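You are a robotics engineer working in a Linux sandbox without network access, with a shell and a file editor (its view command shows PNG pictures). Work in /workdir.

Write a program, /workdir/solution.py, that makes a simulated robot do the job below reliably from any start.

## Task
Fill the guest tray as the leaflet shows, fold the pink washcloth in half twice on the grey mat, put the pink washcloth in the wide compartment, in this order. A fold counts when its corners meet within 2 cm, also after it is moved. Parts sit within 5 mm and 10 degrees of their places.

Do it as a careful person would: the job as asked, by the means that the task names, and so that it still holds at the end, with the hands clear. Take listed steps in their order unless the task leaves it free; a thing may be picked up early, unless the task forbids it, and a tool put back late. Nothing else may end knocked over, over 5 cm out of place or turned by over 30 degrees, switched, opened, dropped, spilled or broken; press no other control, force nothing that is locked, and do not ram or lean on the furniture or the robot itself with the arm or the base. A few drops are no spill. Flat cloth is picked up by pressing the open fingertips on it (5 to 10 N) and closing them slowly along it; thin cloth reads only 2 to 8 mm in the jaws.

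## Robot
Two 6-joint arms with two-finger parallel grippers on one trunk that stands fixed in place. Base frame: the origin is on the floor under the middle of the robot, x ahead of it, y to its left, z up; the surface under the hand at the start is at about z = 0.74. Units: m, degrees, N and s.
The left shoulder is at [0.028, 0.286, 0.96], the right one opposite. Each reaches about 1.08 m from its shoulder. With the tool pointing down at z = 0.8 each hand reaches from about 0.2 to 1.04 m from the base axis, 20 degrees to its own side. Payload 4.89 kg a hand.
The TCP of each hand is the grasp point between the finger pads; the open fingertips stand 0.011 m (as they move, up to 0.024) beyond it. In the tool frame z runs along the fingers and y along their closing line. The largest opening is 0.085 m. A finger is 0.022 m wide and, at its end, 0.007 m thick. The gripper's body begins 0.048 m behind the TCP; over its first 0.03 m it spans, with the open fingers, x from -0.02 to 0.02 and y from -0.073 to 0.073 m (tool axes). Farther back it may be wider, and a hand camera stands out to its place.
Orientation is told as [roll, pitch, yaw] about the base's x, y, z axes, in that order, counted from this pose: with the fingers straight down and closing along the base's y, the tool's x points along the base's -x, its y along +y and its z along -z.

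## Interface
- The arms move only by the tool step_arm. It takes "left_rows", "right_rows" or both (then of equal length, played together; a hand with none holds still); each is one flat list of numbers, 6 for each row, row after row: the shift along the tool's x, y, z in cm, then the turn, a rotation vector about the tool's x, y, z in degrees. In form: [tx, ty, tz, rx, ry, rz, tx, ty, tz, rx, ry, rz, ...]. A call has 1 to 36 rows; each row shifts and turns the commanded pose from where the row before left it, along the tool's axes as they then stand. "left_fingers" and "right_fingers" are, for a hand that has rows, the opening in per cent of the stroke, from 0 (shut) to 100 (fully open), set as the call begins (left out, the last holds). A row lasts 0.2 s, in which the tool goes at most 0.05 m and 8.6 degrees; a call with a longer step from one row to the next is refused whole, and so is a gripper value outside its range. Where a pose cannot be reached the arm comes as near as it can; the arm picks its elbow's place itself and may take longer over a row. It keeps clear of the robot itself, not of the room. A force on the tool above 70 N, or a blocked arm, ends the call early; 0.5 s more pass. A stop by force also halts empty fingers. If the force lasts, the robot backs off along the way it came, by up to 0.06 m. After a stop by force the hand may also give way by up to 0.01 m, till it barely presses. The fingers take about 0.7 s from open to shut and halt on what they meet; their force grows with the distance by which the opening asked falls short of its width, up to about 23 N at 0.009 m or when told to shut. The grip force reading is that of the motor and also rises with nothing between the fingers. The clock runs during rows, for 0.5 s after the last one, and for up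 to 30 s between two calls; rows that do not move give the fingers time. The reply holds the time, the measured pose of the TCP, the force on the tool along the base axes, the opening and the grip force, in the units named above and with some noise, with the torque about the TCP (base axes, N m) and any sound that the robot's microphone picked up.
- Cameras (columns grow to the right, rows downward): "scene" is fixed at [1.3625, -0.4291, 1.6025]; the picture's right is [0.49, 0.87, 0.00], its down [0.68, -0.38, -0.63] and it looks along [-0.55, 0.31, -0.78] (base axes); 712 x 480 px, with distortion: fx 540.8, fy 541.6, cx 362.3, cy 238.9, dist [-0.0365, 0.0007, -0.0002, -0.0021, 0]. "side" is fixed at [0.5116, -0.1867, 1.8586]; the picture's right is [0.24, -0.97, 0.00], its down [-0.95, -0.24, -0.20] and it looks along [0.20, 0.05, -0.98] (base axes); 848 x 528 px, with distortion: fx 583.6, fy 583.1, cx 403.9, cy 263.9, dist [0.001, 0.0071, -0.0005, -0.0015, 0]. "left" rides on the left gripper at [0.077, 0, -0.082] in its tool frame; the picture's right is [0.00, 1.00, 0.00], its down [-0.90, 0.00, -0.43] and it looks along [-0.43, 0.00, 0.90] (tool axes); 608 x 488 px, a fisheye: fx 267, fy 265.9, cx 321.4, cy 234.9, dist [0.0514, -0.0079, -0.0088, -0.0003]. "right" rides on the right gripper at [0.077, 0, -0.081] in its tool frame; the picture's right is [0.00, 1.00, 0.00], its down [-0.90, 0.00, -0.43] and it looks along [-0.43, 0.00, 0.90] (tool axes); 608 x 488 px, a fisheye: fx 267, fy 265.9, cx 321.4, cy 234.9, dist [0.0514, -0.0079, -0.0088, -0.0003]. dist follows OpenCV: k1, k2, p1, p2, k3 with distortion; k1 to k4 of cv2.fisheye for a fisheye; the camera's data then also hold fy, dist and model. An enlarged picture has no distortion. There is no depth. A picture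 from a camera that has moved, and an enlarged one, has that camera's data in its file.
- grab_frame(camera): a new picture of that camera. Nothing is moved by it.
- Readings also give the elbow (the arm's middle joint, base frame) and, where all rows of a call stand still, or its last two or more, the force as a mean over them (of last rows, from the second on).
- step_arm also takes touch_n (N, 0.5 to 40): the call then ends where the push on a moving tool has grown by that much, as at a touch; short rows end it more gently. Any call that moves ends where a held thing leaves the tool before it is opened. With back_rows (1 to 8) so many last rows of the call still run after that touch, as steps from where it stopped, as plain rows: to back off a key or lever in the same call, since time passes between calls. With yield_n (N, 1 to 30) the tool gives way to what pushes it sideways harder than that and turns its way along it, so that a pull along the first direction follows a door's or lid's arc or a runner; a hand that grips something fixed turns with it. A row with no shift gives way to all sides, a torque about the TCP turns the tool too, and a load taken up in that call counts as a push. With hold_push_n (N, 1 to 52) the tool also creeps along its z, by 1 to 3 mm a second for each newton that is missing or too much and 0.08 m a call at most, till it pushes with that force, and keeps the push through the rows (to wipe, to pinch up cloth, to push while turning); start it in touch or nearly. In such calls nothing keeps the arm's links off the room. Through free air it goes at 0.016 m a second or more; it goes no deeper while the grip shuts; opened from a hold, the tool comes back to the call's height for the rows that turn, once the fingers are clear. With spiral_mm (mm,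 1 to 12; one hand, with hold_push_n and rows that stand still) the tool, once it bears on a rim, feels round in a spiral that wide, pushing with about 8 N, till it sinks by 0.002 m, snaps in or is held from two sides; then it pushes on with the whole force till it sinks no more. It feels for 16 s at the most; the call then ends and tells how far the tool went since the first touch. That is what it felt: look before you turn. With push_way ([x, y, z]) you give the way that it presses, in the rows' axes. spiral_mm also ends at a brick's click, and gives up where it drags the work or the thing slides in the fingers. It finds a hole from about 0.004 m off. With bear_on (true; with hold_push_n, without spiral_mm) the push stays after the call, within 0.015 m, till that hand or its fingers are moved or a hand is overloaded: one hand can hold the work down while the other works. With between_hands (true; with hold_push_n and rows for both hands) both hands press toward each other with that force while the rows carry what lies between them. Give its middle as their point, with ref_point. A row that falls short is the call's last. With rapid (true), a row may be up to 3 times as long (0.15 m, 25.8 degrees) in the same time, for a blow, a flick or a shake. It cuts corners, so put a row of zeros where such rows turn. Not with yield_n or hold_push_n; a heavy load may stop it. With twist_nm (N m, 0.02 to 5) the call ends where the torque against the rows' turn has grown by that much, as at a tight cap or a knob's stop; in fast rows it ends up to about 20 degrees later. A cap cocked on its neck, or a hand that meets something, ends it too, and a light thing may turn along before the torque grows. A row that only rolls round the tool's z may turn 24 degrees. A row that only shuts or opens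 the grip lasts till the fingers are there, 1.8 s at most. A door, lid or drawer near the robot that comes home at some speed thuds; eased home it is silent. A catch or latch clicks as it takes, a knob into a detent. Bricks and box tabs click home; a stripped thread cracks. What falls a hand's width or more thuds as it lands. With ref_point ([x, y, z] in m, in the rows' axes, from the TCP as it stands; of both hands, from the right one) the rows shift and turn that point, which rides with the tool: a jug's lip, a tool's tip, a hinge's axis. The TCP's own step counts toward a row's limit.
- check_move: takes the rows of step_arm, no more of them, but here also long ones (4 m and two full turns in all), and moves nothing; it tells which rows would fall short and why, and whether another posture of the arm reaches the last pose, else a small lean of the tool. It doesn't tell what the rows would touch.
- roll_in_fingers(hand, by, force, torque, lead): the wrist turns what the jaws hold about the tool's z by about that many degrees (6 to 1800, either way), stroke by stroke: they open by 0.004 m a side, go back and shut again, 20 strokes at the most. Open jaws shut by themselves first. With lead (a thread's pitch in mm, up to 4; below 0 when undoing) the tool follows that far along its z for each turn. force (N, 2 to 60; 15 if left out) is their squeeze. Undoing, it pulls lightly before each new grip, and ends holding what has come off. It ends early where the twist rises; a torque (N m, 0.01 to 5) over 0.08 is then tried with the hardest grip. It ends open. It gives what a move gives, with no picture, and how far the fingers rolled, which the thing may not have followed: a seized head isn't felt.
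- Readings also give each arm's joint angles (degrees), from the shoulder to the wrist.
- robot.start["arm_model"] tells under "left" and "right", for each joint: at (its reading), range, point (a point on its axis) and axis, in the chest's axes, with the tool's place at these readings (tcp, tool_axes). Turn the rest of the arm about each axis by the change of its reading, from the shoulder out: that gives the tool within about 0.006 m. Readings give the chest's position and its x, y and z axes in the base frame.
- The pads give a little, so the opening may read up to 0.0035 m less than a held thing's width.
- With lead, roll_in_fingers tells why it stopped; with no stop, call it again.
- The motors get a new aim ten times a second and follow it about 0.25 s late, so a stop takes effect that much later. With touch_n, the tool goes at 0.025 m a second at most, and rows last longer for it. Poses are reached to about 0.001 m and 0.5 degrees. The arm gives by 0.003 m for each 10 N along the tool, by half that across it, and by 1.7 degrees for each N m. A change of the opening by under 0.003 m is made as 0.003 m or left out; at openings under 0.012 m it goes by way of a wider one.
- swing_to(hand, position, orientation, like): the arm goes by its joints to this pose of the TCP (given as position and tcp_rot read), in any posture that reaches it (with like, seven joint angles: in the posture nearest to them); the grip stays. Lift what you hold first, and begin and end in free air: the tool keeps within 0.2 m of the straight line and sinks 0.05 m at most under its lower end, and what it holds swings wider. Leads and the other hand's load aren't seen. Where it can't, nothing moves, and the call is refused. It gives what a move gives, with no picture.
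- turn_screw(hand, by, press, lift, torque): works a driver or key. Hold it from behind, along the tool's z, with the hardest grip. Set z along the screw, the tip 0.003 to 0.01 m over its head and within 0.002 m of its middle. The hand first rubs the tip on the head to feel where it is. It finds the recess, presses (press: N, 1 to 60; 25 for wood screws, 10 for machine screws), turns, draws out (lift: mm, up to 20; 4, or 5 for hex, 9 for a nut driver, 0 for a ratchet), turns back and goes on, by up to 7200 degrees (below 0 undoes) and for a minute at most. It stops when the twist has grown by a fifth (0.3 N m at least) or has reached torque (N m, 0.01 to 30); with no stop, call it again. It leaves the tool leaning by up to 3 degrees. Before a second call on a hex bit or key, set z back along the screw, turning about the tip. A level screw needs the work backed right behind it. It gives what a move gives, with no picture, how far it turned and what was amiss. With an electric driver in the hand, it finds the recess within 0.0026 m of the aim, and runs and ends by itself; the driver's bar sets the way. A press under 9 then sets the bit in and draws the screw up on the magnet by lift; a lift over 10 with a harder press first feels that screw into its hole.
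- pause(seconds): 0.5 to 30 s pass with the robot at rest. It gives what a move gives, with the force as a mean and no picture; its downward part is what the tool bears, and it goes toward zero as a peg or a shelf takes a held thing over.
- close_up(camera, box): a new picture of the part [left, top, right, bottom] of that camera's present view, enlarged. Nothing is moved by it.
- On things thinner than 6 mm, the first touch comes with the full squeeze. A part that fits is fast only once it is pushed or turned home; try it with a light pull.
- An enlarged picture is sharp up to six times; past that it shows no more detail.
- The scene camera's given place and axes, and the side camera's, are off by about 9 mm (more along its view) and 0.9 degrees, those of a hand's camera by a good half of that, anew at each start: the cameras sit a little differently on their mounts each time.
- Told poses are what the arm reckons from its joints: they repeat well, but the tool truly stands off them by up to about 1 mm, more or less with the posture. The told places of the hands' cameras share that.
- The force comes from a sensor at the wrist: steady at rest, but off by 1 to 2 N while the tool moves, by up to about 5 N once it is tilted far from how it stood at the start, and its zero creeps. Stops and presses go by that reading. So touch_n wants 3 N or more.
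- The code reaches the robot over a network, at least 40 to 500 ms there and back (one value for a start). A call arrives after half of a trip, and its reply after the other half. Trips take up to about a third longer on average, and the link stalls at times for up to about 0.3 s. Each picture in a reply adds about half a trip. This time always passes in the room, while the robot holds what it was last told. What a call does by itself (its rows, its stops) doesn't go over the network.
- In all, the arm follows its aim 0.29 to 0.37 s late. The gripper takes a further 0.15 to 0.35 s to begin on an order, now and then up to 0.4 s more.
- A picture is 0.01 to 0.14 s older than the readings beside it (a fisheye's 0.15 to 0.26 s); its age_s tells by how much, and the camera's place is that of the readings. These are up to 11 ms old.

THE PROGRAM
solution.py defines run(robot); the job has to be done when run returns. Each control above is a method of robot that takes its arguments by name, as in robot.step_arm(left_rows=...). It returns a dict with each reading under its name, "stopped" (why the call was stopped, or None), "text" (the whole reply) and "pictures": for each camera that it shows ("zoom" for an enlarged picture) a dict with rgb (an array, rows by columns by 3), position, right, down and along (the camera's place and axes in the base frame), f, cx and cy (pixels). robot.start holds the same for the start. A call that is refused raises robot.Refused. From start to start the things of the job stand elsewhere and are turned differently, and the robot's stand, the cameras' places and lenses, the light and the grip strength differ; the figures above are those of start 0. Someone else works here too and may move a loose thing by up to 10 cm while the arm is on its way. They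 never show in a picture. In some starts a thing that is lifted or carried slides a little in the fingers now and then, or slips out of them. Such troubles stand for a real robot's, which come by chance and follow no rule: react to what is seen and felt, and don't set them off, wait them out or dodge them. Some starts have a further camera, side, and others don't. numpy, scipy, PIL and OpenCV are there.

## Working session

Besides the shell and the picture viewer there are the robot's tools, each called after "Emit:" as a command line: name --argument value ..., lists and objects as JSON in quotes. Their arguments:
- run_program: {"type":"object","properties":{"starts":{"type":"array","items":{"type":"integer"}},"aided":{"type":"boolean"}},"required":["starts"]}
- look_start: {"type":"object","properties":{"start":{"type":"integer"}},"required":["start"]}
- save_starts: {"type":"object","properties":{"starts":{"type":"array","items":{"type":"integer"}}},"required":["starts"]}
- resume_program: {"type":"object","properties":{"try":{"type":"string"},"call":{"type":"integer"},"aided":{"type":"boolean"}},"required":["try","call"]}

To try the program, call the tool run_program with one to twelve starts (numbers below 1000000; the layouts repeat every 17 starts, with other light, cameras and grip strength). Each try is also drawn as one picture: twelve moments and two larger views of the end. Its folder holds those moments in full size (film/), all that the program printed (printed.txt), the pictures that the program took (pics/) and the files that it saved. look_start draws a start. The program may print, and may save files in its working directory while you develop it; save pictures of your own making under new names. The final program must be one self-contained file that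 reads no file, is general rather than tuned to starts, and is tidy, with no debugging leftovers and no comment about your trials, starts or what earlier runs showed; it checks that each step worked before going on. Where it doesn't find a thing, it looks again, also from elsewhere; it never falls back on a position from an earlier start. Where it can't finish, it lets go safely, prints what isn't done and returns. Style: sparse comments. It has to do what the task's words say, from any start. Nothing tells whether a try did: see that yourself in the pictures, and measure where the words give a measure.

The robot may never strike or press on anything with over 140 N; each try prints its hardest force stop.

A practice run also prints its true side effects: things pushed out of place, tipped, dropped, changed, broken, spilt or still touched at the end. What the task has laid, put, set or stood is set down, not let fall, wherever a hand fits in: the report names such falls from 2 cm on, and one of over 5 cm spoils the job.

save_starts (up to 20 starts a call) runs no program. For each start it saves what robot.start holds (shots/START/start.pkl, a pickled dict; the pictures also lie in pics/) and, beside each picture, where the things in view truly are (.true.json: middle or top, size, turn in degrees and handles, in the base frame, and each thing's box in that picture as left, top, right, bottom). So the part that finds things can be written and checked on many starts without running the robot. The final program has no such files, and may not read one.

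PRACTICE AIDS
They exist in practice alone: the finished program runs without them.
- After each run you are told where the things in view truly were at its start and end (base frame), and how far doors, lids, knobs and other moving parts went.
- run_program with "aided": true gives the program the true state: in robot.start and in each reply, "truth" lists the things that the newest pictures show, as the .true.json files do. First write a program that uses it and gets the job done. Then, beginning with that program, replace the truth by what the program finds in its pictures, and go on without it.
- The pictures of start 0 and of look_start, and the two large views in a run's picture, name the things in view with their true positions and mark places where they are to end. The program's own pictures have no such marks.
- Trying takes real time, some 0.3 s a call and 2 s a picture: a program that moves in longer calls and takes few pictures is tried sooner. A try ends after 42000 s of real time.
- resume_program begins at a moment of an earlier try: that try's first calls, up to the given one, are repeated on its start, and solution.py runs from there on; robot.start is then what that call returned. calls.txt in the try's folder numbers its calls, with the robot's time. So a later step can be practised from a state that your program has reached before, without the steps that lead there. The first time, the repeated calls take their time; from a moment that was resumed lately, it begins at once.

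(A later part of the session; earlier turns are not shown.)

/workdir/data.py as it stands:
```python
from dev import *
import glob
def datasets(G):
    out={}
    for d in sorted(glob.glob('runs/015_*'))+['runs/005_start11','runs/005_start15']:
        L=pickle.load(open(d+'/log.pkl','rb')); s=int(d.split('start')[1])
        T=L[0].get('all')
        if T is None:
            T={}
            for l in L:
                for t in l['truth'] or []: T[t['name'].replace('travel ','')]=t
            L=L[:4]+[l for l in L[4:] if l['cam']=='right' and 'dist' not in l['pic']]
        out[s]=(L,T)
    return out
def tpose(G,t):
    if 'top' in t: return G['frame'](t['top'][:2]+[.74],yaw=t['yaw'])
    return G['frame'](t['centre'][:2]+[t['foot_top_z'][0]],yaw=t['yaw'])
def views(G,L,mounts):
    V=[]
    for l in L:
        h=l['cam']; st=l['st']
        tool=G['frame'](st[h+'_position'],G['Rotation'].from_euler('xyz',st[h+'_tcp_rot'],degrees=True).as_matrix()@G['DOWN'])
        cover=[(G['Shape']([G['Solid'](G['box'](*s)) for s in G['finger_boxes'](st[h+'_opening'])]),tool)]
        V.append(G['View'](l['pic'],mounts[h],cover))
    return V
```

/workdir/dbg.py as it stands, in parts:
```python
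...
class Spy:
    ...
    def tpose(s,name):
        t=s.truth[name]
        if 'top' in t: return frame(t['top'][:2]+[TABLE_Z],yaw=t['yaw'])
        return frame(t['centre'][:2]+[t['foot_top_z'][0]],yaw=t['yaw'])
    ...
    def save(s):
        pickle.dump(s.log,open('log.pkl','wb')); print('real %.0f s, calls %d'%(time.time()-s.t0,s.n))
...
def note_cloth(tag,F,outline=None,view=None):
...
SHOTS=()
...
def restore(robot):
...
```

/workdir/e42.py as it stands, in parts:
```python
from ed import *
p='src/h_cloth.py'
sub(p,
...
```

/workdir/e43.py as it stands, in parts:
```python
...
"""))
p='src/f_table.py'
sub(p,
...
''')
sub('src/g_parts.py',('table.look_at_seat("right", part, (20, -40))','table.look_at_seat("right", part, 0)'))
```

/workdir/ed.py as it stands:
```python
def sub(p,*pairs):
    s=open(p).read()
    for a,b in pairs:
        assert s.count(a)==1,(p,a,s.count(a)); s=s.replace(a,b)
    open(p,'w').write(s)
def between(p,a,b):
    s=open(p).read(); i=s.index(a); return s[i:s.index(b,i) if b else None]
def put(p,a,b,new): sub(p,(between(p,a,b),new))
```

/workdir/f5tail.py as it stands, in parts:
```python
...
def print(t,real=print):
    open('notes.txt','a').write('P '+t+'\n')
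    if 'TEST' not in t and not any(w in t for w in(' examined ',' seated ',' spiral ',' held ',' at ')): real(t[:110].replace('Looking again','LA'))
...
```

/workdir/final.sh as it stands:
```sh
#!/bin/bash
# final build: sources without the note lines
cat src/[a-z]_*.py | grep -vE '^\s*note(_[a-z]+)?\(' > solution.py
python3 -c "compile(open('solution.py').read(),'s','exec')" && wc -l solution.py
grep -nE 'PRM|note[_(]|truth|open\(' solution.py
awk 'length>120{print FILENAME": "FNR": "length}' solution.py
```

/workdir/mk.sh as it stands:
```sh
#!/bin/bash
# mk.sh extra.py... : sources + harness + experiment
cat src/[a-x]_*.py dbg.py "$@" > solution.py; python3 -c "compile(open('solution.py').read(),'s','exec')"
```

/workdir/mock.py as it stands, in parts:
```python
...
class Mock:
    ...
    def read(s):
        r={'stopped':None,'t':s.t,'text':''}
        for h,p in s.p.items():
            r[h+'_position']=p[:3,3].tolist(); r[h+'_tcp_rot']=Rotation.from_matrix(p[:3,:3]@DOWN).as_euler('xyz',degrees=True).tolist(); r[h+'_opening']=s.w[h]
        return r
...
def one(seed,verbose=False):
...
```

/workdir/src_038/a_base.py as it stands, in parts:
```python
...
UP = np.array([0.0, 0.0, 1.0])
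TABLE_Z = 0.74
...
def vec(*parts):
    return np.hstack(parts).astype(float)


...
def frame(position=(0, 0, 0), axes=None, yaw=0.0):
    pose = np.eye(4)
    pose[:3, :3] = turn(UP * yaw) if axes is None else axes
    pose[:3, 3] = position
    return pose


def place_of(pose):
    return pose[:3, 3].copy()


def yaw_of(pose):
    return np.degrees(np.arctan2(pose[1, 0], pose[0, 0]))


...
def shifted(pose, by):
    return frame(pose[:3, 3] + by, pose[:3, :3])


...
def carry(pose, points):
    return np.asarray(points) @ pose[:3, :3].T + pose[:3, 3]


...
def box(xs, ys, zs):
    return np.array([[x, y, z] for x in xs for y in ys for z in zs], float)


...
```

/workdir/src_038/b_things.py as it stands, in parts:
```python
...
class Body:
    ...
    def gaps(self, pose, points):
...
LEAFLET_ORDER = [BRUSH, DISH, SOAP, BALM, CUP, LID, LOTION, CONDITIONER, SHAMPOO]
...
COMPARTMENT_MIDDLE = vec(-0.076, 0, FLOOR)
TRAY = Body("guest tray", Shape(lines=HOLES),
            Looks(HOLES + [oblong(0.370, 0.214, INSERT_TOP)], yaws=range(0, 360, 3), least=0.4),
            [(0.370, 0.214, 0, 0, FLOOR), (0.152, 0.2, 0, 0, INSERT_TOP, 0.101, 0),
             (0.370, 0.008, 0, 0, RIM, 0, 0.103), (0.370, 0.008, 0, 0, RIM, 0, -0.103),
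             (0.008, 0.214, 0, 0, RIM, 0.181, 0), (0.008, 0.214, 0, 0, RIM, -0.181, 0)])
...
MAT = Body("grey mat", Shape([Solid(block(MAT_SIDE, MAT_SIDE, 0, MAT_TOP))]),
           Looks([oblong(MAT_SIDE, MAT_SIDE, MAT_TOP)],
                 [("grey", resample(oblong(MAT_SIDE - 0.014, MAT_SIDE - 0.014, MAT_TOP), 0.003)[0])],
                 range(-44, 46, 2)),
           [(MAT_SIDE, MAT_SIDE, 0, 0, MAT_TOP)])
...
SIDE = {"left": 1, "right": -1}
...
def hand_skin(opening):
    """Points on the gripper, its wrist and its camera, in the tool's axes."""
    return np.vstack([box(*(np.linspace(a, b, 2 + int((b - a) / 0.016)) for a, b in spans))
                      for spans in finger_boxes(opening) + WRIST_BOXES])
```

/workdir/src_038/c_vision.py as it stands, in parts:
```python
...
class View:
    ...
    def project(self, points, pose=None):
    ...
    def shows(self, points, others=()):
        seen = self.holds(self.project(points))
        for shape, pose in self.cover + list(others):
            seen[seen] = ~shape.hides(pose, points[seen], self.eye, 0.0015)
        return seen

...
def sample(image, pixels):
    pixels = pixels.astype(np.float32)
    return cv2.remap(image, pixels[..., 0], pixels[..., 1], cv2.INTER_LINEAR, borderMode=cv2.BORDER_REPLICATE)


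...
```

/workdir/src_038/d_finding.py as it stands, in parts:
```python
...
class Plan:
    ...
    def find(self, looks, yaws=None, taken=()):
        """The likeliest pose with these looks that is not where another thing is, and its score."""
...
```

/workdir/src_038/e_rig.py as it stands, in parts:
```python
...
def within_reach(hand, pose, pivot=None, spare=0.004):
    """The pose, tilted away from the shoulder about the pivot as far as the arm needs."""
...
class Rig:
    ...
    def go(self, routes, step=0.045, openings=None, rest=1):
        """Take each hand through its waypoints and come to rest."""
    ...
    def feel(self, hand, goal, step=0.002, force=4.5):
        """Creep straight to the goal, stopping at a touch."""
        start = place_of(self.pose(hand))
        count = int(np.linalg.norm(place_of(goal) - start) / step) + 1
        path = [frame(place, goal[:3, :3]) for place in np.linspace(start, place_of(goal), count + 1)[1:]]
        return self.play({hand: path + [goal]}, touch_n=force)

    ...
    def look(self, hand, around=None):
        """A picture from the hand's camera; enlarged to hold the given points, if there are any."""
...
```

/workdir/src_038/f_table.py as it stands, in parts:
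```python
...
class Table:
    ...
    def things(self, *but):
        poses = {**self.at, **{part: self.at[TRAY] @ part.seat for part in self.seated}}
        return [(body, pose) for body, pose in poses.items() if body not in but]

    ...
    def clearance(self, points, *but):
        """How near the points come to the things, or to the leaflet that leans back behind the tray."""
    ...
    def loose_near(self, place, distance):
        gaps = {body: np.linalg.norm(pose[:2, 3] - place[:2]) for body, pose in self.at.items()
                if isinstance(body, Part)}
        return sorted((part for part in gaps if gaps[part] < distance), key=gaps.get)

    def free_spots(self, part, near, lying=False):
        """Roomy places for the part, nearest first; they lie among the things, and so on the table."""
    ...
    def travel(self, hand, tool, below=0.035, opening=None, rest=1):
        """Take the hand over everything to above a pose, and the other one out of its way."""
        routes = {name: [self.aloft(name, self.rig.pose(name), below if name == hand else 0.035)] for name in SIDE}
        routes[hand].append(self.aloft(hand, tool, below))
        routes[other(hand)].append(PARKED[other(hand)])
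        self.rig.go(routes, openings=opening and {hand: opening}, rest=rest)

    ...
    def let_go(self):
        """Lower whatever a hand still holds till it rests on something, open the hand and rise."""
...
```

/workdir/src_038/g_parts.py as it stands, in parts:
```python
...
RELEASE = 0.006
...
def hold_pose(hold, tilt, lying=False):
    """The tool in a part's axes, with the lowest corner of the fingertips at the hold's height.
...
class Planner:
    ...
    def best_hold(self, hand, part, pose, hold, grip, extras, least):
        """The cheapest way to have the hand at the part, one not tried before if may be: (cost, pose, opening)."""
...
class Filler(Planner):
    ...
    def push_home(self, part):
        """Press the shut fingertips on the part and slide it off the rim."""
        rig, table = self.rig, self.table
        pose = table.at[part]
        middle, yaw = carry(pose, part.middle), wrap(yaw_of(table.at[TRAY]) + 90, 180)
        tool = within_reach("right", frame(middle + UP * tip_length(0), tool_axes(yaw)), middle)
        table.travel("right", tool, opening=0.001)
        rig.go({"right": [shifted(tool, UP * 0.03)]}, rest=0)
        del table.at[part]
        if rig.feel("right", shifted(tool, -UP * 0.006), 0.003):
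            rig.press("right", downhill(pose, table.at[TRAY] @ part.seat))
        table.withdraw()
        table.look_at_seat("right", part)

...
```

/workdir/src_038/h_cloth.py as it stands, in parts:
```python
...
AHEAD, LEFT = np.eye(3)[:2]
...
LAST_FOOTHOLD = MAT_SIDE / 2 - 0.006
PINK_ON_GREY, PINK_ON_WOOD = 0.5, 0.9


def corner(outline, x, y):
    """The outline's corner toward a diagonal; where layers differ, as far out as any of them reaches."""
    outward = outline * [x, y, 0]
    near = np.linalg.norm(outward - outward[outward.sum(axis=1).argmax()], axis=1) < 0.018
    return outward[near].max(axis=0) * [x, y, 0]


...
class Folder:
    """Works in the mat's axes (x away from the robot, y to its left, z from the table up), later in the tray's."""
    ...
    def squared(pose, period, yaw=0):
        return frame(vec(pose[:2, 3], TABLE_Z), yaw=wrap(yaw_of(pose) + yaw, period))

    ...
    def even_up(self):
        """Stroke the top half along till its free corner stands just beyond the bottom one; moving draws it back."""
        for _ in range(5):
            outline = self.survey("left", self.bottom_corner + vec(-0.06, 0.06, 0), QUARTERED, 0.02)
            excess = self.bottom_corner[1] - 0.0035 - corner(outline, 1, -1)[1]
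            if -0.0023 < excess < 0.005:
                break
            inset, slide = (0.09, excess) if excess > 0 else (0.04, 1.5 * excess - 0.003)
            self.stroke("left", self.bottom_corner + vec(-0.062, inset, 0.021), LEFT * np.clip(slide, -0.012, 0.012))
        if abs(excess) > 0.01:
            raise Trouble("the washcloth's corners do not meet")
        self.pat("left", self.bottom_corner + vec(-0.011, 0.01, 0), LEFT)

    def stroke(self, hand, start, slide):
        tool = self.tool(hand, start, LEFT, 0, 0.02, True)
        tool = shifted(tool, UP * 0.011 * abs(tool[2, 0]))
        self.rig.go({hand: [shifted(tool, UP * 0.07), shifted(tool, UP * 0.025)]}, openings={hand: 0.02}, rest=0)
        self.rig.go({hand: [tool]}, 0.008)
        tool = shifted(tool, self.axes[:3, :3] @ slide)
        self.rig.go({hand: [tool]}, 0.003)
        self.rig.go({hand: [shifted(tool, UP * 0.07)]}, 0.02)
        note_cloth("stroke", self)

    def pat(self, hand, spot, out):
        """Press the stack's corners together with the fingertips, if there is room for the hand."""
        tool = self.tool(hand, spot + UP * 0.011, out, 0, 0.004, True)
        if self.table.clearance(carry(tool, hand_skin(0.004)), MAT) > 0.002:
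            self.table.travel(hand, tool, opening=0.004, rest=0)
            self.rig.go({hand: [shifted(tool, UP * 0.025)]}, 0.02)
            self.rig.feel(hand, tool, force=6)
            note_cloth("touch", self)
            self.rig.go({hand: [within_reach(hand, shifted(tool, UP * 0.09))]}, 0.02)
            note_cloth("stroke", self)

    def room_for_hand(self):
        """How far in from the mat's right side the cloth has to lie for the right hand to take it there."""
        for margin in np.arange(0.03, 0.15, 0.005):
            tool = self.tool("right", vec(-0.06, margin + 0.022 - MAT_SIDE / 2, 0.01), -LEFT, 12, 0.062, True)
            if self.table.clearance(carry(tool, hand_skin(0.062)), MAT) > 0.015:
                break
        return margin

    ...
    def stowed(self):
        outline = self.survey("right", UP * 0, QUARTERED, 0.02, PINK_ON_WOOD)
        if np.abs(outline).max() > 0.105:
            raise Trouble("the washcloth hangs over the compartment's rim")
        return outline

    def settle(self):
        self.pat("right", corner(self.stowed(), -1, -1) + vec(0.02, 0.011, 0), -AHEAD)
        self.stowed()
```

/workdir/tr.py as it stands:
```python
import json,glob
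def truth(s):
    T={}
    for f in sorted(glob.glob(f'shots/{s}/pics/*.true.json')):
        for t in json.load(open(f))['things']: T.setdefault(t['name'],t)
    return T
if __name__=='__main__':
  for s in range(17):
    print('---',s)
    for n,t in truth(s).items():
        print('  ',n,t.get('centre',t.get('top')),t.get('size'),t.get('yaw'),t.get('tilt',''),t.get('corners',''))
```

View /workdir/v/s.png

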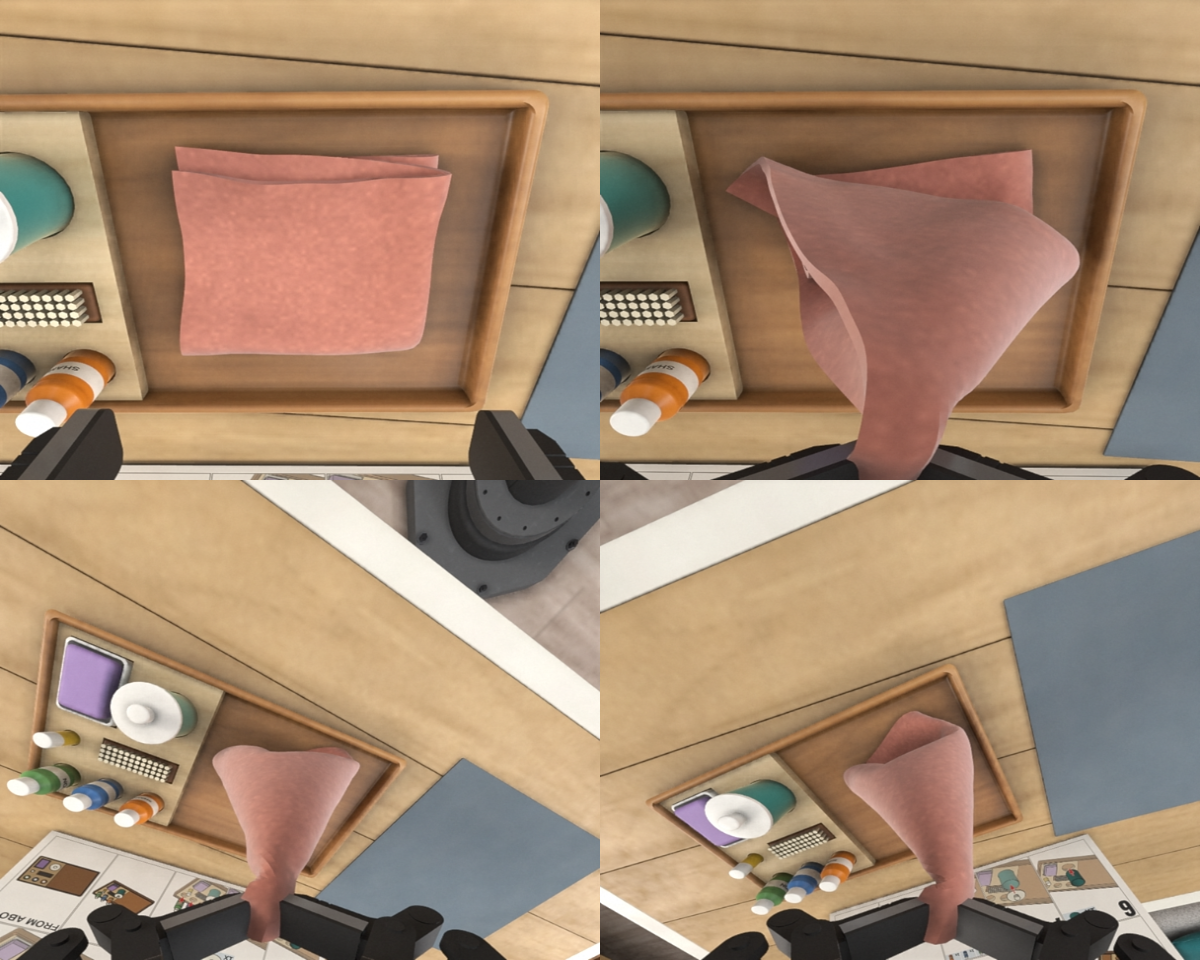

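View /workdir/runs/038_start3404/film/11_629s.png

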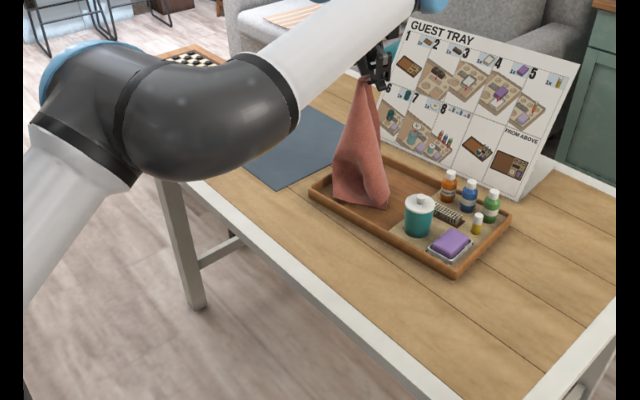

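```bash
cd /workdir && python3 - <<'E'
from ed import *
sub('src/f_table.py',("self.rig.go(routes, openings=opening and {hand: opening}, rest=rest)","self.rig.go(routes, openings=None if opening is None else {hand: opening}, rest=rest)"))
sub('src/g_parts.py',('table.travel("right", tool, opening=0.001)','table.travel("right", tool, opening=0)'))
sub('src/h_cloth.py',('''        self.pat("left", self.bottom_corner + vec(-0.011, 0.01, 0), LEFT)\n''',''))
put('src/h_cloth.py','    def pat(self','    def room_for_hand','')
put('src/h_cloth.py','    def settle(self',None,'''    def settle(self):
        """Press the free corner down, if there is room; the jaws are shut, as a raised edge would wedge in a gap."""
        tool = self.tool("right", corner(self.stowed(), -1, -1) + vec(0.02, 0.011, 0.011), -AHEAD, 0)
        if self.table.clearance(carry(tool, hand_skin(0)), MAT) > 0.002:
            inside = shifted(tool, self.axes[:3, :3] @ vec(0.03, 0, 0.04))
            self.table.travel("right", inside, opening=0, rest=0)
            self.rig.go({"right": [inside, shifted(tool, UP * 0.025)]}, 0.02)
            self.rig.feel("right", tool, force=6)
            note_cloth("touch", self)
            self.rig.go({"right": [within_reach("right", shifted(tool, UP * 0.09))]}, 0.02)
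            note_cloth("stroke", self)
            self.stowed()
''')
E
tail -22 src/h_cloth.py; grep -E "STATE away" runs/034_start2043/notes.txt runs/034_start2049/notes.txt; grep -E "^(265|270) " runs/034_start2043/calls.txt runs/034_start2049/calls.txt
python3 - <<'E'
S={}
for s in (2043,2049):
    d={}; exec(open('/workdir/runs/034_start%d/state_away.py'%s).read(),d); d['STATE']['trodden']=[]; S[s]=d['STATE']; print(s,d['STATE']['n'])
open('/workdir/f7tail.py','w').write('STATES=%r\n'%S+'''
LOUD=('touch','stroke','glance','before'); SHOTS=('before','touch','stroke'); OFFSET=vec(0,0,0)
def run(robot):
    global STATE
    t=robot.start['t']; own=585<t<600
    STATE=dict(STATES[2043 if t<600 else 2049])
    if own: STATE.update(n=265,cams={h:([0]*6,[0]*3) for h in SIDE},at={'guest tray':frame((.892,-.193,.74),yaw=-84).tolist(),'grey mat':frame((.885,.195,.74)).tolist()})
    spy,rig,table=restore(robot)
    try:
        if own:
            v=rig.look('right'); v2=View(spy.start['pictures']['left'],rig.cameras['left']); bare=box(np.arange(.66,.76,.005),np.arange(-.35,0,.005),[TABLE_Z])
            rig.cameras['right'].wood=np.median(sample(v.tones,v.project(bare[v.shows(bare)])[None])[0],axis=0)
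        F=Folder(rig,table); F.axes=F.squared(table.at[TRAY]@frame(COMPARTMENT_MIDDLE),180,90)
        real=F.stowed; F.stowed=lambda:real()+OFFSET
        note_cloth('before',F); F.settle(); table.let_go()
    finally: spy.save()
''')
E
./mk.sh f7tail.py
```

```text
        self.draw(tips, out, [(-0.09, 0.125, 20), (-0.047, 0.1, 15), (-0.009, 0.065, 12)], 0.02, 0)
        self.draw(tips, out, [(0.01, 0.04, 12), (0.022, 0.032, 12)], 0.01)
        self.release(tips, out, opening - 0.006)

    def stowed(self):
        outline = self.survey("right", UP * 0, QUARTERED, 0.02, PINK_ON_WOOD)
        if np.abs(outline).max() > 0.105:
            raise Trouble("the washcloth hangs over the compartment's rim")
        return outline

    def settle(self):
        """Press the free corner down, if there is room; the jaws are shut, as a raised edge would wedge in a gap."""
        tool = self.tool("right", corner(self.stowed(), -1, -1) + vec(0.02, 0.011, 0.011), -AHEAD, 0)
        if self.table.clearance(carry(tool, hand_skin(0)), MAT) > 0.002:
            inside = shifted(tool, self.axes[:3, :3] @ vec(0.03, 0, 0.04))
            self.table.travel("right", inside, opening=0, rest=0)
            self.rig.go({"right": [inside, shifted(tool, UP * 0.025)]}, 0.02)
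            self.rig.feel("right", tool, force=6)
            note_cloth("touch", self)
            self.rig.go({"right": [within_reach("right", shifted(tool, UP * 0.09))]}, 0.02)
            note_cloth("stroke", self)
            self.stowed()
runs/034_start2043/notes.txt:STATE away call 265
runs/034_start2049/notes.txt:STATE away call 270
runs/034_start2043/calls.txt:265 570.6 s step_arm
runs/034_start2043/calls.txt:270 586.4 s step_arm
runs/034_start2049/calls.txt:265 654.9 s step_arm
runs/034_start2049/calls.txt:270 666.6 s step_arm
2043 265
2049 270
```

Emit:
resume_program --try "038_start3404" --call 265 --aided true

```text
start 3404: the program ran to its end; ended at 621 s after 16 calls; force stops 0; side effects: none; picture: runs/039_start3404/film.png
truly, at the start (base frame, m): guest tray middle [0.892, -0.193, 0.754], turned -84.0 degrees; travel shampoo bottle middle [0.683, 0.064, 0.781], turned 1.0 degrees; travel conditioner bottle middle [0.68, 0.149, 0.781], turned 140.0 degrees; travel lotion bottle middle [0.668, 0.269, 0.781], turned -164.0 degrees; nail brush middle [0.699, -0.29, 0.754], turned -118.0 degrees; lip balm middle [0.637, 0.079, 0.768], turned -68.0 degrees; rinsing cup middle [0.659, -0.028, 0.778], turned -34.0 degrees; soap dish middle [0.672, -0.115, 0.751], turned -90.0 degrees; guest soap middle [0.668, -0.187, 0.751], turned 108.0 degrees; cup lid middle [0.723, -0.455, 0.753], turned 52.0 degrees; pink washcloth middle [0.887, 0.194, 0.746], its own corners [[0.746, 0.323, 0.746], [0.756, 0.063, 0.746], [1.019, 0.069, 0.746], [1.009, 0.329, 0.746]], 100% lying open; grey mat top [0.885, 0.195, 0.743], turned -90.0 degrees; wide compartment top [0.885, -0.117, 0.746], turned -84.0 degrees
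truly, at the end (base frame, m): guest tray middle [0.892, -0.193, 0.754], turned -84.0 degrees; travel shampoo bottle middle [0.967, -0.239, 0.787], turned -53.0 degrees; travel conditioner bottle middle [0.972, -0.287, 0.787], turned 71.0 degrees; travel lotion bottle middle [0.978, -0.335, 0.787], turned 157.0 degrees; nail brush middle [0.918, -0.27, 0.76], turned -84.0 degrees; lip balm middle [0.926, -0.342, 0.774], turned -92.0 degrees; rinsing cup middle [0.847, -0.261, 0.784], turned -59.0 degrees; soap dish middle [0.855, -0.336, 0.757], turned 95.0 degrees; guest soap middle [0.854, -0.336, 0.769], turned 95.0 degrees; cup lid middle [0.848, -0.261, 0.828], turned 73.0 degrees; pink washcloth middle [0.875, -0.118, 0.759], its own corners [[0.811, -0.185, 0.757], [0.815, -0.184, 0.752], [0.826, -0.186, 0.749], [0.823, -0.184, 0.768]], 27% lying open; grey mat top [0.885, 0.195, 0.743], turned -90.0 degrees; wide compartment top [0.885, -0.118, 0.746], turned -84.0 degrees; leaflet middle [1.163, -0.118, 0.873], turned -85.0 degrees
[270] t592 before (-79 -60 16) (-75 -59 12) (-65 -62 9) (-68 -60 29) top 37 SPREAD 14
[272] t599 glance (-79 -60 16) (-75 -59 12) (-65 -62 9) (-68 -60 29) top 37 SPREAD 14 est (-72 67) (-77 -62) (54 -72) (52 62)
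[276] t611 touch (-79 -60 14) (-76 -58 9) (-65 -62 8) (-67 -60 18) top 36 SPREAD 14
[278] t614 stroke (-80 -60 17) (-76 -59 12) (-65 -62 9) (-68 -60 28) top 36 SPREAD 15
[280] t619 glance (-80 -60 17) (-76 -59 12) (-65 -62 9) (-68 -60 28) top 36 SPREAD 15 est (-72 67) (-78 -62) (53 -71) (52 62)
real 153 s, calls 281
```

```bash
cd /workdir && python3 - <<'E'
from ed import *
put('src/h_cloth.py','    def settle(self',None,'''    def settle(self):
        """Press the free corner down, if there is room; with parted fingertips, as cloth wedges in a narrow gap."""
        tool = self.tool("right", corner(self.stowed(), -1, -1) + vec(0.026, 0.012, 0.02), -AHEAD, 0, PARTED)
        if self.table.clearance(carry(tool, hand_skin(PARTED)), MAT) > 0.002:
            inside = shifted(tool, self.axes[:3, :3] @ vec(0.03, 0, 0.032))
            self.table.travel("right", inside, opening=PARTED, rest=0)
            self.rig.go({"right": [inside, shifted(tool, UP * 0.018)]}, 0.02)
            self.rig.feel("right", tool, force=6)
            note_cloth("touch", self)
            self.rig.go({"right": [within_reach("right", shifted(tool, UP * 0.08))]}, 0.02)
            note_cloth("stroke", self)
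            self.stowed()
''')
sub('src/h_cloth.py',
("tool = self.tool(hand, start, LEFT, 0, 0.02, True)","tool = self.tool(hand, start, LEFT, 0, PARTED, True)"),
("openings={hand: 0.02}, rest=0)","openings={hand: PARTED}, rest=0)"),
("PINK_ON_GREY, PINK_ON_WOOD = 0.5, 0.9\n","PINK_ON_GREY, PINK_ON_WOOD = 0.5, 0.9\nPARTED = 0.02\n"))
E
./mk.sh f7tail.py
```

```text
(no output)
```

Emit:
resume_program --try "038_start3404" --call 265 --aided true

```text
start 3404: the program ran to its end; ended at 620 s after 16 calls; force stops 0; side effects: none; picture: runs/040_start3404/film.png
truly, at the start (base frame, m): guest tray middle [0.892, -0.193, 0.754], turned -84.0 degrees; travel shampoo bottle middle [0.683, 0.064, 0.781], turned 1.0 degrees; travel conditioner bottle middle [0.68, 0.149, 0.781], turned 140.0 degrees; travel lotion bottle middle [0.668, 0.269, 0.781], turned -164.0 degrees; nail brush middle [0.699, -0.29, 0.754], turned -118.0 degrees; lip balm middle [0.637, 0.079, 0.768], turned -68.0 degrees; rinsing cup middle [0.659, -0.028, 0.778], turned -34.0 degrees; soap dish middle [0.672, -0.115, 0.751], turned -90.0 degrees; guest soap middle [0.668, -0.187, 0.751], turned 108.0 degrees; cup lid middle [0.723, -0.455, 0.753], turned 52.0 degrees; pink washcloth middle [0.887, 0.194, 0.746], its own corners [[0.746, 0.323, 0.746], [0.756, 0.063, 0.746], [1.019, 0.069, 0.746], [1.009, 0.329, 0.746]], 100% lying open; grey mat top [0.885, 0.195, 0.743], turned -90.0 degrees; wide compartment top [0.885, -0.117, 0.746], turned -84.0 degrees
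truly, at the end (base frame, m): guest tray middle [0.892, -0.193, 0.754], turned -84.0 degrees; travel shampoo bottle middle [0.967, -0.239, 0.787], turned -53.0 degrees; travel conditioner bottle middle [0.972, -0.287, 0.787], turned 71.0 degrees; travel lotion bottle middle [0.978, -0.335, 0.787], turned 157.0 degrees; nail brush middle [0.918, -0.27, 0.76], turned -84.0 degrees; lip balm middle [0.926, -0.342, 0.774], turned -92.0 degrees; rinsing cup middle [0.847, -0.261, 0.784], turned -59.0 degrees; soap dish middle [0.855, -0.336, 0.757], turned 95.0 degrees; guest soap middle [0.854, -0.336, 0.769], turned 95.0 degrees; cup lid middle [0.848, -0.261, 0.828], turned 73.0 degrees; pink washcloth middle [0.875, -0.118, 0.759], its own corners [[0.812, -0.185, 0.757], [0.815, -0.184, 0.752], [0.826, -0.186, 0.749], [0.823, -0.184, 0.768]], 27% lying open; grey mat top [0.885, 0.195, 0.743], turned -90.0 degrees; wide compartment top [0.885, -0.118, 0.746], turned -84.0 degrees; leaflet middle [1.163, -0.118, 0.873], turned -85.0 degrees
[270] t592 before (-79 -60 16) (-75 -59 12) (-65 -62 9) (-68 -60 29) top 37 SPREAD 14
[272] t599 glance (-79 -60 16) (-75 -59 12) (-65 -62 9) (-68 -60 29) top 37 SPREAD 14 est (-71 67) (-77 -62) (54 -72) (53 62)
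[276] t610 touch (-79 -60 13) (-76 -59 8) (-65 -62 8) (-67 -60 18) top 35 SPREAD 14
[278] t613 stroke (-79 -60 17) (-76 -59 12) (-65 -62 9) (-68 -60 28) top 37 SPREAD 14
[280] t619 glance (-79 -60 17) (-76 -59 12) (-65 -62 9) (-68 -60 28) top 37 SPREAD 14 est (-72 67) (-78 -62) (53 -72) (52 62)
real 94 s, calls 281
```

Emit:
resume_program --try "034_start2043" --call 265 --aided true

```text
start 2043: the program ran to its end; ended at 597 s after 15 calls; force stops 0; side effects: none; picture: runs/041_start2043/film.png
truly, at the start (base frame, m): guest tray middle [0.887, -0.214, 0.754], turned -85.0 degrees; travel shampoo bottle middle [0.684, 0.388, 0.781], turned -66.0 degrees; travel conditioner bottle middle [0.645, 0.064, 0.781], turned 146.0 degrees; travel lotion bottle middle [0.67, 0.205, 0.781], turned 159.0 degrees; nail brush middle [0.677, -0.27, 0.754], turned -8.0 degrees; lip balm middle [0.736, -0.003, 0.768], turned -51.0 degrees; rinsing cup middle [0.655, -0.021, 0.778], turned 2.0 degrees; soap dish middle [0.704, -0.108, 0.751], turned 167.0 degrees; guest soap middle [0.671, -0.199, 0.751], turned -67.0 degrees; cup lid middle [0.682, -0.395, 0.753], turned 88.0 degrees; pink washcloth middle [0.887, 0.194, 0.746], its own corners [[0.746, 0.323, 0.746], [0.756, 0.063, 0.746], [1.019, 0.069, 0.746], [1.009, 0.329, 0.746]], 100% lying open; grey mat top [0.885, 0.195, 0.743], turned -90.0 degrees; wide compartment top [0.88, -0.139, 0.746], turned -85.0 degrees
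truly, at the end (base frame, m): guest tray middle [0.887, -0.214, 0.754], turned -85.0 degrees; travel shampoo bottle middle [0.961, -0.26, 0.787], turned -167.0 degrees; travel conditioner bottle middle [0.966, -0.309, 0.787], turned 76.0 degrees; travel lotion bottle middle [0.97, -0.356, 0.787], turned 120.0 degrees; nail brush middle [0.912, -0.292, 0.76], turned -85.0 degrees; lip balm middle [0.918, -0.362, 0.774], turned -76.0 degrees; rinsing cup middle [0.841, -0.281, 0.784], turned -23.0 degrees; soap dish middle [0.848, -0.356, 0.757], turned -85.0 degrees; guest soap middle [0.847, -0.356, 0.769], turned -85.0 degrees; cup lid middle [0.841, -0.282, 0.828], turned 108.0 degrees; pink washcloth middle [0.869, -0.141, 0.758], its own corners [[0.8, -0.201, 0.759], [0.804, -0.204, 0.755], [0.811, -0.196, 0.749], [0.811, -0.198, 0.769]], 27% lying open; grey mat top [0.885, 0.195, 0.743], turned -90.0 degrees; wide compartment top [0.881, -0.139, 0.746], turned -85.0 degrees; leaflet middle [1.17, -0.11, 0.873], turned -90.0 degrees
[269] t571 before (-76 -55 26) (-72 -56 18) (-69 -47 9) (-70 -52 52) top 53 SPREAD 10
[271] t577 glance (-76 -55 26) (-72 -56 18) (-69 -47 9) (-70 -52 52) top 53 SPREAD 10 est (-72 70) (-74 -59) (51 -77) (57 63)
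[275] t588 touch (-85 -54 20) (-81 -57 11) (-74 -49 8) (-73 -52 22) top 35 SPREAD 12
[277] t590 stroke (-86 -55 19) (-82 -59 15) (-75 -51 9) (-75 -53 29) top 36 SPREAD 12
[279] t596 glance (-86 -55 19) (-82 -59 15) (-75 -51 9) (-75 -53 29) top 36 SPREAD 12 est (-72 73) (-84 -57) (52 -77) (57 63)
real 112 s, calls 280
```

Emit:
resume_program --try "034_start2049" --call 270 --aided true

```text
start 2049: the program ran to its end; ended at 698 s after 15 calls; force stops 0; side effects: none; picture: runs/042_start2049/film.png
truly, at the start (base frame, m): guest tray middle [0.901, -0.317, 0.754], turned -81.0 degrees; travel shampoo bottle middle [0.706, 0.145, 0.781], turned 2.0 degrees; travel conditioner bottle middle [0.683, 0.015, 0.781], turned -149.0 degrees; travel lotion bottle middle [0.698, -0.064, 0.781], turned 4.0 degrees; nail brush middle [0.693, -0.391, 0.754], turned 30.0 degrees; lip balm middle [0.629, -0.082, 0.768], turned 171.0 degrees; rinsing cup middle [0.679, -0.141, 0.778], turned -3.0 degrees; soap dish middle [0.713, -0.217, 0.751], turned -89.0 degrees; guest soap middle [0.651, -0.296, 0.751], turned -118.0 degrees; cup lid middle [0.669, -0.493, 0.753], turned 24.0 degrees; pink washcloth middle [0.887, 0.094, 0.746], its own corners [[0.746, 0.223, 0.746], [0.756, -0.037, 0.746], [1.019, -0.031, 0.746], [1.009, 0.229, 0.746]], 100% lying open; grey mat top [0.885, 0.095, 0.743], turned -90.0 degrees; wide compartment top [0.89, -0.242, 0.746], turned -81.0 degrees
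truly, at the end (base frame, m): guest tray middle [0.901, -0.317, 0.754], turned -81.0 degrees; travel shampoo bottle middle [0.978, -0.359, 0.787], turned -64.0 degrees; travel conditioner bottle middle [0.986, -0.407, 0.787], turned 144.0 degrees; travel lotion bottle middle [0.993, -0.454, 0.787], turned -17.0 degrees; nail brush middle [0.93, -0.393, 0.76], turned 98.0 degrees; lip balm middle [0.942, -0.464, 0.774], turned 149.0 degrees; rinsing cup middle [0.859, -0.388, 0.784], turned -26.0 degrees; soap dish middle [0.87, -0.461, 0.757], turned -81.0 degrees; guest soap middle [0.87, -0.461, 0.769], turned -81.0 degrees; cup lid middle [0.86, -0.388, 0.828], turned 32.0 degrees; pink washcloth middle [0.876, -0.244, 0.76], its own corners [[0.822, -0.315, 0.758], [0.818, -0.31, 0.752], [0.828, -0.305, 0.749], [0.826, -0.312, 0.77]], 27% lying open; grey mat top [0.885, 0.095, 0.743], turned -90.0 degrees; wide compartment top [0.89, -0.242, 0.746], turned -81.0 degrees; leaflet middle [1.169, -0.211, 0.873], turned -95.0 degrees
[274] t667 before (-72 -59 21) (-75 -54 12) (-67 -51 9) (-71 -58 45) top 50 SPREAD 9
[276] t674 glance (-72 -59 21) (-75 -54 12) (-67 -51 9) (-71 -58 45) top 50 SPREAD 9 est (-84 65) (-74 -65) (53 -70) (49 65)
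[280] t687 touch (-77 -61 18) (-81 -55 10) (-71 -51 8) (-73 -57 21) top 41 SPREAD 12
[282] t690 stroke (-79 -62 18) (-82 -57 12) (-71 -53 9) (-74 -60 30) top 41 SPREAD 11
[284] t696 glance (-79 -62 18) (-82 -57 12) (-71 -53 9) (-74 -60 30) top 41 SPREAD 11 est (-84 67) (-81 -62) (52 -71) (48 65)
real 103 s, calls 285
```

```bash
cd /workdir && ./final.sh && python3 unused.py; cp solution.py final_043.py; cp -r src src_043; cat mock.py; python3 mock.py "list(range(17))" 2>&1 | tail -20
```

```text
1724 solution.py
undefined set()
from data import *
from tr import truth
G=load_src(); globals().update(G)
G['PRM']=dict(side1=.002,proud=.0035,pat=.006,shift=.006,flap1=.002,z1=.02,flap2=.010,z2=.03,x2=0,open3=.064,z3=.032); G['note_sides']=lambda s:0; G['measures']=lambda *a:True; G['note']=lambda *a:0
class Mock:
    Refused=KeyError
    def __init__(s):
        s.p={'left':frame((.66,.14,1.0),tool_axes()),'right':frame((.66,-.45,1.04),tool_axes())}; s.w={'left':.085,'right':.085}; s.t=0; s.n=0; s.start=s.read(); s.width=0; s.bad={}; s.phase=''; s.table=None
    def read(s):
        r={'stopped':None,'t':s.t,'text':''}
        for h,p in s.p.items():
            r[h+'_position']=p[:3,3].tolist(); r[h+'_tcp_rot']=Rotation.from_matrix(p[:3,:3]@DOWN).as_euler('xyz',degrees=True).tolist(); r[h+'_opening']=s.w[h]
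        return r
    def flag(s,k,v): s.bad[s.phase+' '+k]=max(s.bad.get(s.phase+' '+k,-9),float(round(v,3)))
    def step_arm(s,**k):
        s.n+=1; n=0; tr={}
        for h in SIDE:
            if h+'_rows' not in k: continue
            rows=np.array(k[h+'_rows']).reshape(-1,6); n=len(rows); assert 1<=n<=36; tr[h]=[]
            if h+'_fingers' in k:
                w=k[h+'_fingers']/100*STROKE; s.w[h]=max(w,s.width) if w<s.w[h] else w
            for r in rows:
                assert np.linalg.norm(r[:3])<=5 and np.linalg.norm(r[3:])<=8.6,r
                s.p[h]=nudged(s.p[h],vec(r[:3]/100,r[3:])); tr[h].append(s.p[h]); sp,ro=posture(h,s.p[h])
                if sp>LONGEST+.002: s.flag(h+' span@%d'%s.n,sp)
                if abs(ro)>168: s.flag(h+' roll',abs(ro))
                if s.table and s.phase in('fold1','fold2','even','away'):
                    c=s.table.clearance(carry(s.p[h],hand_skin(round(s.w[h],3))),MAT)
                    if c<.012: s.flag(h+' near',-c)
        for a,b in zip(*[tr.get(h,[s.p[h]]*n) for h in SIDE]):
            d=min(np.linalg.norm(carry(a,-UP*z)-carry(b,-UP*y)) for z in(0,.1,.24) for y in (0,.1,.24))
            if d<.2: s.flag('hands',-d)
        s.t+=.2*n+.8; return s.read()
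def one(seed,verbose=False):
    T={k.replace('travel ',''):v for k,v in truth(seed).items()}
    m=Mock(); rig=Rig(m); tb=m.table=Table(rig)
    tb.at={b:tpose(G,T[b.name]) for b in [TRAY,MAT]+LEAFLET_ORDER}
    rig.look=lambda h,*a:namedtuple('V','eye')(carry(rig.pose(h),LENS)); tb.review=lambda *a:LEAFLET_ORDER; tb.refind_tray=lambda *a,**k:tb.at[TRAY]; tb.look_at_seat=lambda h,p,**k:tb.seated.append(p); tb.at_seat=lambda p,v:tb.at[TRAY]@p.seat; G['best_fit']=lambda sh,p,*a:Fit(1,p); tb.examine=lambda p:0
    G['fit']=lambda sh,p,*a,**k:(p,.9)
    F=Filler(rig,tb); ap=F.approach
    def approach(part):
        m.width=0; g=ap(part); m.width=g.hold.width; m.phase=part.name; return g
    F.approach=approach; F.fill(); t1=m.t
    C=Folder(rig,tb); C.mat=C.axes=C.squared(tb.at[MAT],90); c=carry(inverse(C.axes),T['pink washcloth']['own_corners'])*[1,1,0]; st={}
    def poly(c): return resample(np.array(c,float),.001)[0]
    def outline(view,middle,half,height,least):
        if m.phase=='fold1': return poly(c) if half>.1 or middle[0]<-.08 else poly(oblong(.1,.26,0,0,-.058,.008))
        if m.phase=='fold2': return poly(oblong(.135,.268,0,0,-.075,.004)) if half>.1 else poly(oblong(.135,.1,0,0,-.075,max(-.12,C.room_for_hand()-.154)+.05))
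        if not np.allclose(C.axes,C.mat): return poly(oblong(.135,.135,0))
        return poly(oblong(.135,.135,0,0,-.075,max(-.12,C.room_for_hand()-.154)+.067))
    C.outline=outline
    def nc(tag,F,*a):
        if verbose or tag in('shut','touch'): st[m.phase+tag]=' '.join('%s%.0f'%(h[0],180-lean_of(rig.pose(h))) for h in SIDE if F.tip(h)[2]<.1)
    G['note_cloth']=nc
    mg=C.room_for_hand()
    def trials(F):
        for kind,y in (((LEFT,.02),-.03),((-AHEAD,.06),-.03),((-AHEAD,.06),-.09)): F.stroke('left',vec(-.07,y,0),.008,.02,*kind)
    G['stroke_trials']=trials
    for m.phase,m.width,f in (('fold1',.0046,C.first_fold),('fold2',.008,C.second_fold),('even',0,C.even_up),('away',.013,C.put_away),('away',0,C.settle)): f()
    print(seed,'t %.0f %.0f n %d margin %.3f'%(t1,m.t,m.n,mg),st,m.bad)
if __name__=='__main__':
  for s in (eval(sys.argv[1]) if len(sys.argv)>1 else range(17)): one(s)
0 t 278 461 n 207 margin 0.030 {'fold1shut': 'l4 r4', 'fold2shut': 'l8', 'awayshut': 'r12', 'awaytouch': 'r0'} {}
1 t 254 437 n 194 margin 0.030 {'fold1shut': 'l4 r4', 'fold2shut': 'l8', 'awayshut': 'r12', 'awaytouch': 'r0'} {}
2 t 254 438 n 194 margin 0.030 {'fold1shut': 'l4 r4', 'fold2shut': 'l8', 'awayshut': 'r12', 'awaytouch': 'r0'} {}
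3 t 282 465 n 207 margin 0.030 {'fold1shut': 'l4 r4', 'fold2shut': 'l8', 'awayshut': 'r12', 'awaytouch': 'r0'} {}
4 t 281 464 n 207 margin 0.030 {'fold1shut': 'l4 r4', 'fold2shut': 'l8', 'awayshut': 'r12', 'awaytouch': 'r0'} {}
5 t 256 439 n 194 margin 0.030 {'fold1shut': 'l4 r4', 'fold2shut': 'l8', 'awayshut': 'r14', 'awaytouch': 'r0'} {}
6 t 256 440 n 194 margin 0.035 {'fold1shut': 'l4 r4', 'fold2shut': 'l8', 'awayshut': 'r12', 'awaytouch': 'r0'} {}
7 t 279 462 n 207 margin 0.030 {'fold1shut': 'l4 r4', 'fold2shut': 'l8', 'awayshut': 'r12', 'awaytouch': 'r0'} {}
8 t 287 471 n 207 margin 0.030 {'fold1shut': 'l4 r4', 'fold2shut': 'l8', 'awayshut': 'r12', 'awaytouch': 'r0'} {}
9 t 256 438 n 194 margin 0.030 {'fold1shut': 'l4 r4', 'fold2shut': 'l8', 'awayshut': 'r12', 'awaytouch': 'r0'} {}
10 t 242 426 n 194 margin 0.030 {'fold1shut': 'l4 r4', 'fold2shut': 'l8', 'awayshut': 'r12', 'awaytouch': 'r0'} {}
11 t 281 464 n 207 margin 0.030 {'fold1shut': 'l4 r4', 'fold2shut': 'l8', 'awayshut': 'r12', 'awaytouch': 'r0'} {}
12 t 244 427 n 194 margin 0.030 {'fold1shut': 'l4 r4', 'fold2shut': 'l8', 'awayshut': 'r13', 'awaytouch': 'r0'} {}
13 t 245 429 n 194 margin 0.030 {'fold1shut': 'l4 r4', 'fold2shut': 'l8', 'awayshut': 'r12', 'awaytouch': 'r0'} {}
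14 t 282 465 n 207 margin 0.030 {'fold1shut': 'l4 r4', 'fold2shut': 'l8', 'awayshut': 'r14', 'awaytouch': 'r0'} {}
15 t 285 470 n 209 margin 0.030 {'fold1shut': 'l4 r6', 'fold2shut': 'l8', 'awayshut': 'r21', 'awaytouch': 'r0'} {}
16 t 251 435 n 194 margin 0.030 {'fold1shut': 'l4 r4', 'fold2shut': 'l8', 'awayshut': 'r14', 'awaytouch': 'r0'} {}
```

```bash
cd /workdir && cat > mock3.py <<'E'
import mock,copy,io,contextlib,traceback
from mock import *
from multiprocessing import Pool
base=mock.truth
def shuffled(seed):
    R=np.random.default_rng(seed); T={k.replace('travel ',''):copy.deepcopy(v) for k,v in base(seed%17).items()}
    def pose(n): return tpose(G,T[n])
    def clear(b,others,gap):
        pts=carry(pose(b.name),b.skin)*[1,1,0]+UP*.742
        return all(o.gaps(pose(o.name),pts).min()>gap for o in others if o is not b)
    t=T['guest tray']; old=copy.deepcopy(t)
    for _ in range(50):
        t['centre']=list(np.array(old['centre'])+vec(R.uniform(-.025,.025,2),0)); t['yaw']=old['yaw']+R.uniform(-6,6)+180*(R.random()<.4)
        if clear(TRAY,[MAT]+LEAFLET_ORDER,.01) and t['centre'][0]<.93: break
    else: T['guest tray']=old
    for b in LEAFLET_ORDER:
        t=T[b.name]; old=copy.deepcopy(t)
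        for _ in range(200):
            t['centre']=list(np.array(old['centre'])+vec(R.uniform(-.07,.07,2),0)); t['yaw']=R.uniform(-180,180)
            if t['centre'][0]>.6 and clear(b,[TRAY,MAT]+LEAFLET_ORDER,.015): break
        else: T[b.name]=old
    return T
mock.truth=shuffled
def go(s):
    f=io.StringIO()
    with contextlib.redirect_stdout(f):
        try: one(s)
        except Exception as e: print(s,'FAIL',repr(e))
    return f.getvalue().strip()
if __name__=='__main__':
    out=Pool(2).map(go,range(int(sys.argv[1]))); bad=[o for o in out if not o.endswith('{}') or 'awaytouch' not in o]
    print(len(bad),'of',len(out)); print('\n'.join(o[:8]+' '+o[o.find('}')+1:] if 'FAIL' not in o else o for o in bad))
E
time OMP_NUM_THREADS=1 python3 mock3.py 136
```

```text
10 of 136
5 FAIL Trouble('no way was found to take the soap dish')
16 FAIL Trouble('no way was found to take the soap dish')
23 FAIL Trouble('no way was found to take the soap dish')
39 FAIL Trouble('no way was found to take the soap dish')
44 FAIL Trouble('no way was found to take the rinsing cup')
61 FAIL Trouble('no way was found to take the rinsing cup')
66 FAIL Trouble('no way was found to take the soap dish')
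108 FAIL Trouble('no way was found to take the soap dish')
118 FAIL Trouble('no way was found to take the soap dish')
129 FAIL Trouble('no way was found to take the rinsing cup')
real	3m46.698s
user	7m28.846s
sys	0m0.093s
```

```bash
cd /workdir && cat > mock4.py <<'E'
from mock3 import *
ims=[]
real=Planner.choose
for s in eval(sys.argv[1]):
    keep={}
    def choose(self,part):
        keep['p']=self; keep['part']=part; return real(self,part)
    Planner.choose=choose
    try: one(s)
    except Trouble as e: pass
    P,part=keep['p'],keep['part']; tb=P.table; im=np.full((330,660,3),255,np.uint8)
    px=lambda p:np.int32(np.column_stack([(0.55-p[:,1])*560,(1.1-p[:,0])*560]))
    for b,pose in tb.things():
        cv2.polylines(im,[cv2.convexHull(px(carry(pose,b.skin)))],True,(0,0,255) if b is part else (0,0,0)); cv2.putText(im,b.name.split()[-1][:4],tuple(map(int,px(pose[None,:3,3])[0])),0,.35,(255,0,0))
    sp=tb.free_spots(part,place_of(tb.at[part]))
    for q in sp: cv2.circle(im,tuple(map(int,px(q[None])[0])),2,(0,160,0),-1)
    st=tb.at[part]; seat=tb.at[TRAY]@part.seat
    def can(hand,pose,extras,least): return any(np.isfinite(P.best_hold(hand,part,pose,h,hold_pose(h,x),extras,least)[0]) for h in part.holds for x in (0,8,16,-8,24,-16))
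    print(s,part.name,'spots',len(sp),'take R/L',can('right',st,(.02,.01),.002),can('left',st,(.02,.01),.002),'put',can('right',seat,(RELEASE,),0),[n.name for n in tb.loose_near(place_of(st),.12)],'seat',place_of(seat).round(3),'yaw',round(yaw_of(seat)))
    cv2.putText(im,str(s),(5,15),0,.5,(0,0,0)); ims.append(im)
cv2.imwrite('v/s.png',np.vstack([np.hstack(ims[i:i+2]) for i in range(0,len(ims),2)]))
E
python3 mock4.py "[5,16,23,39,44,61,66,108,118,129]"
```

```text
5 soap dish spots 40 take R/L True True put False ['soap dish'] seat [0.978 0.007 0.746] yaw 85
16 soap dish spots 40 take R/L True True put False ['soap dish'] seat [ 0.966 -0.005  0.746] yaw 84
23 soap dish spots 28 take R/L True True put False ['soap dish'] seat [ 0.973 -0.026  0.746] yaw 87
39 soap dish spots 30 take R/L True True put False ['soap dish'] seat [ 0.973 -0.012  0.746] yaw 81
44 rinsing cup spots 40 take R/L False False put True ['rinsing cup'] seat [ 0.879 -0.294  0.746] yaw 87
61 rinsing cup spots 40 take R/L False False put True ['rinsing cup'] seat [ 0.889 -0.265  0.746] yaw 90
66 soap dish spots 33 take R/L True True put False ['soap dish'] seat [ 1.02  -0.154  0.746] yaw 67
108 soap dish spots 40 take R/L True True put False ['soap dish'] seat [ 0.981 -0.027  0.746] yaw 86
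118 soap dish spots 40 take R/L True True put False ['soap dish'] seat [0.979 0.023 0.746] yaw 86
129 rinsing cup spots 40 take R/L False False put True ['rinsing cup'] seat [ 0.808 -0.393  0.746] yaw -87
```

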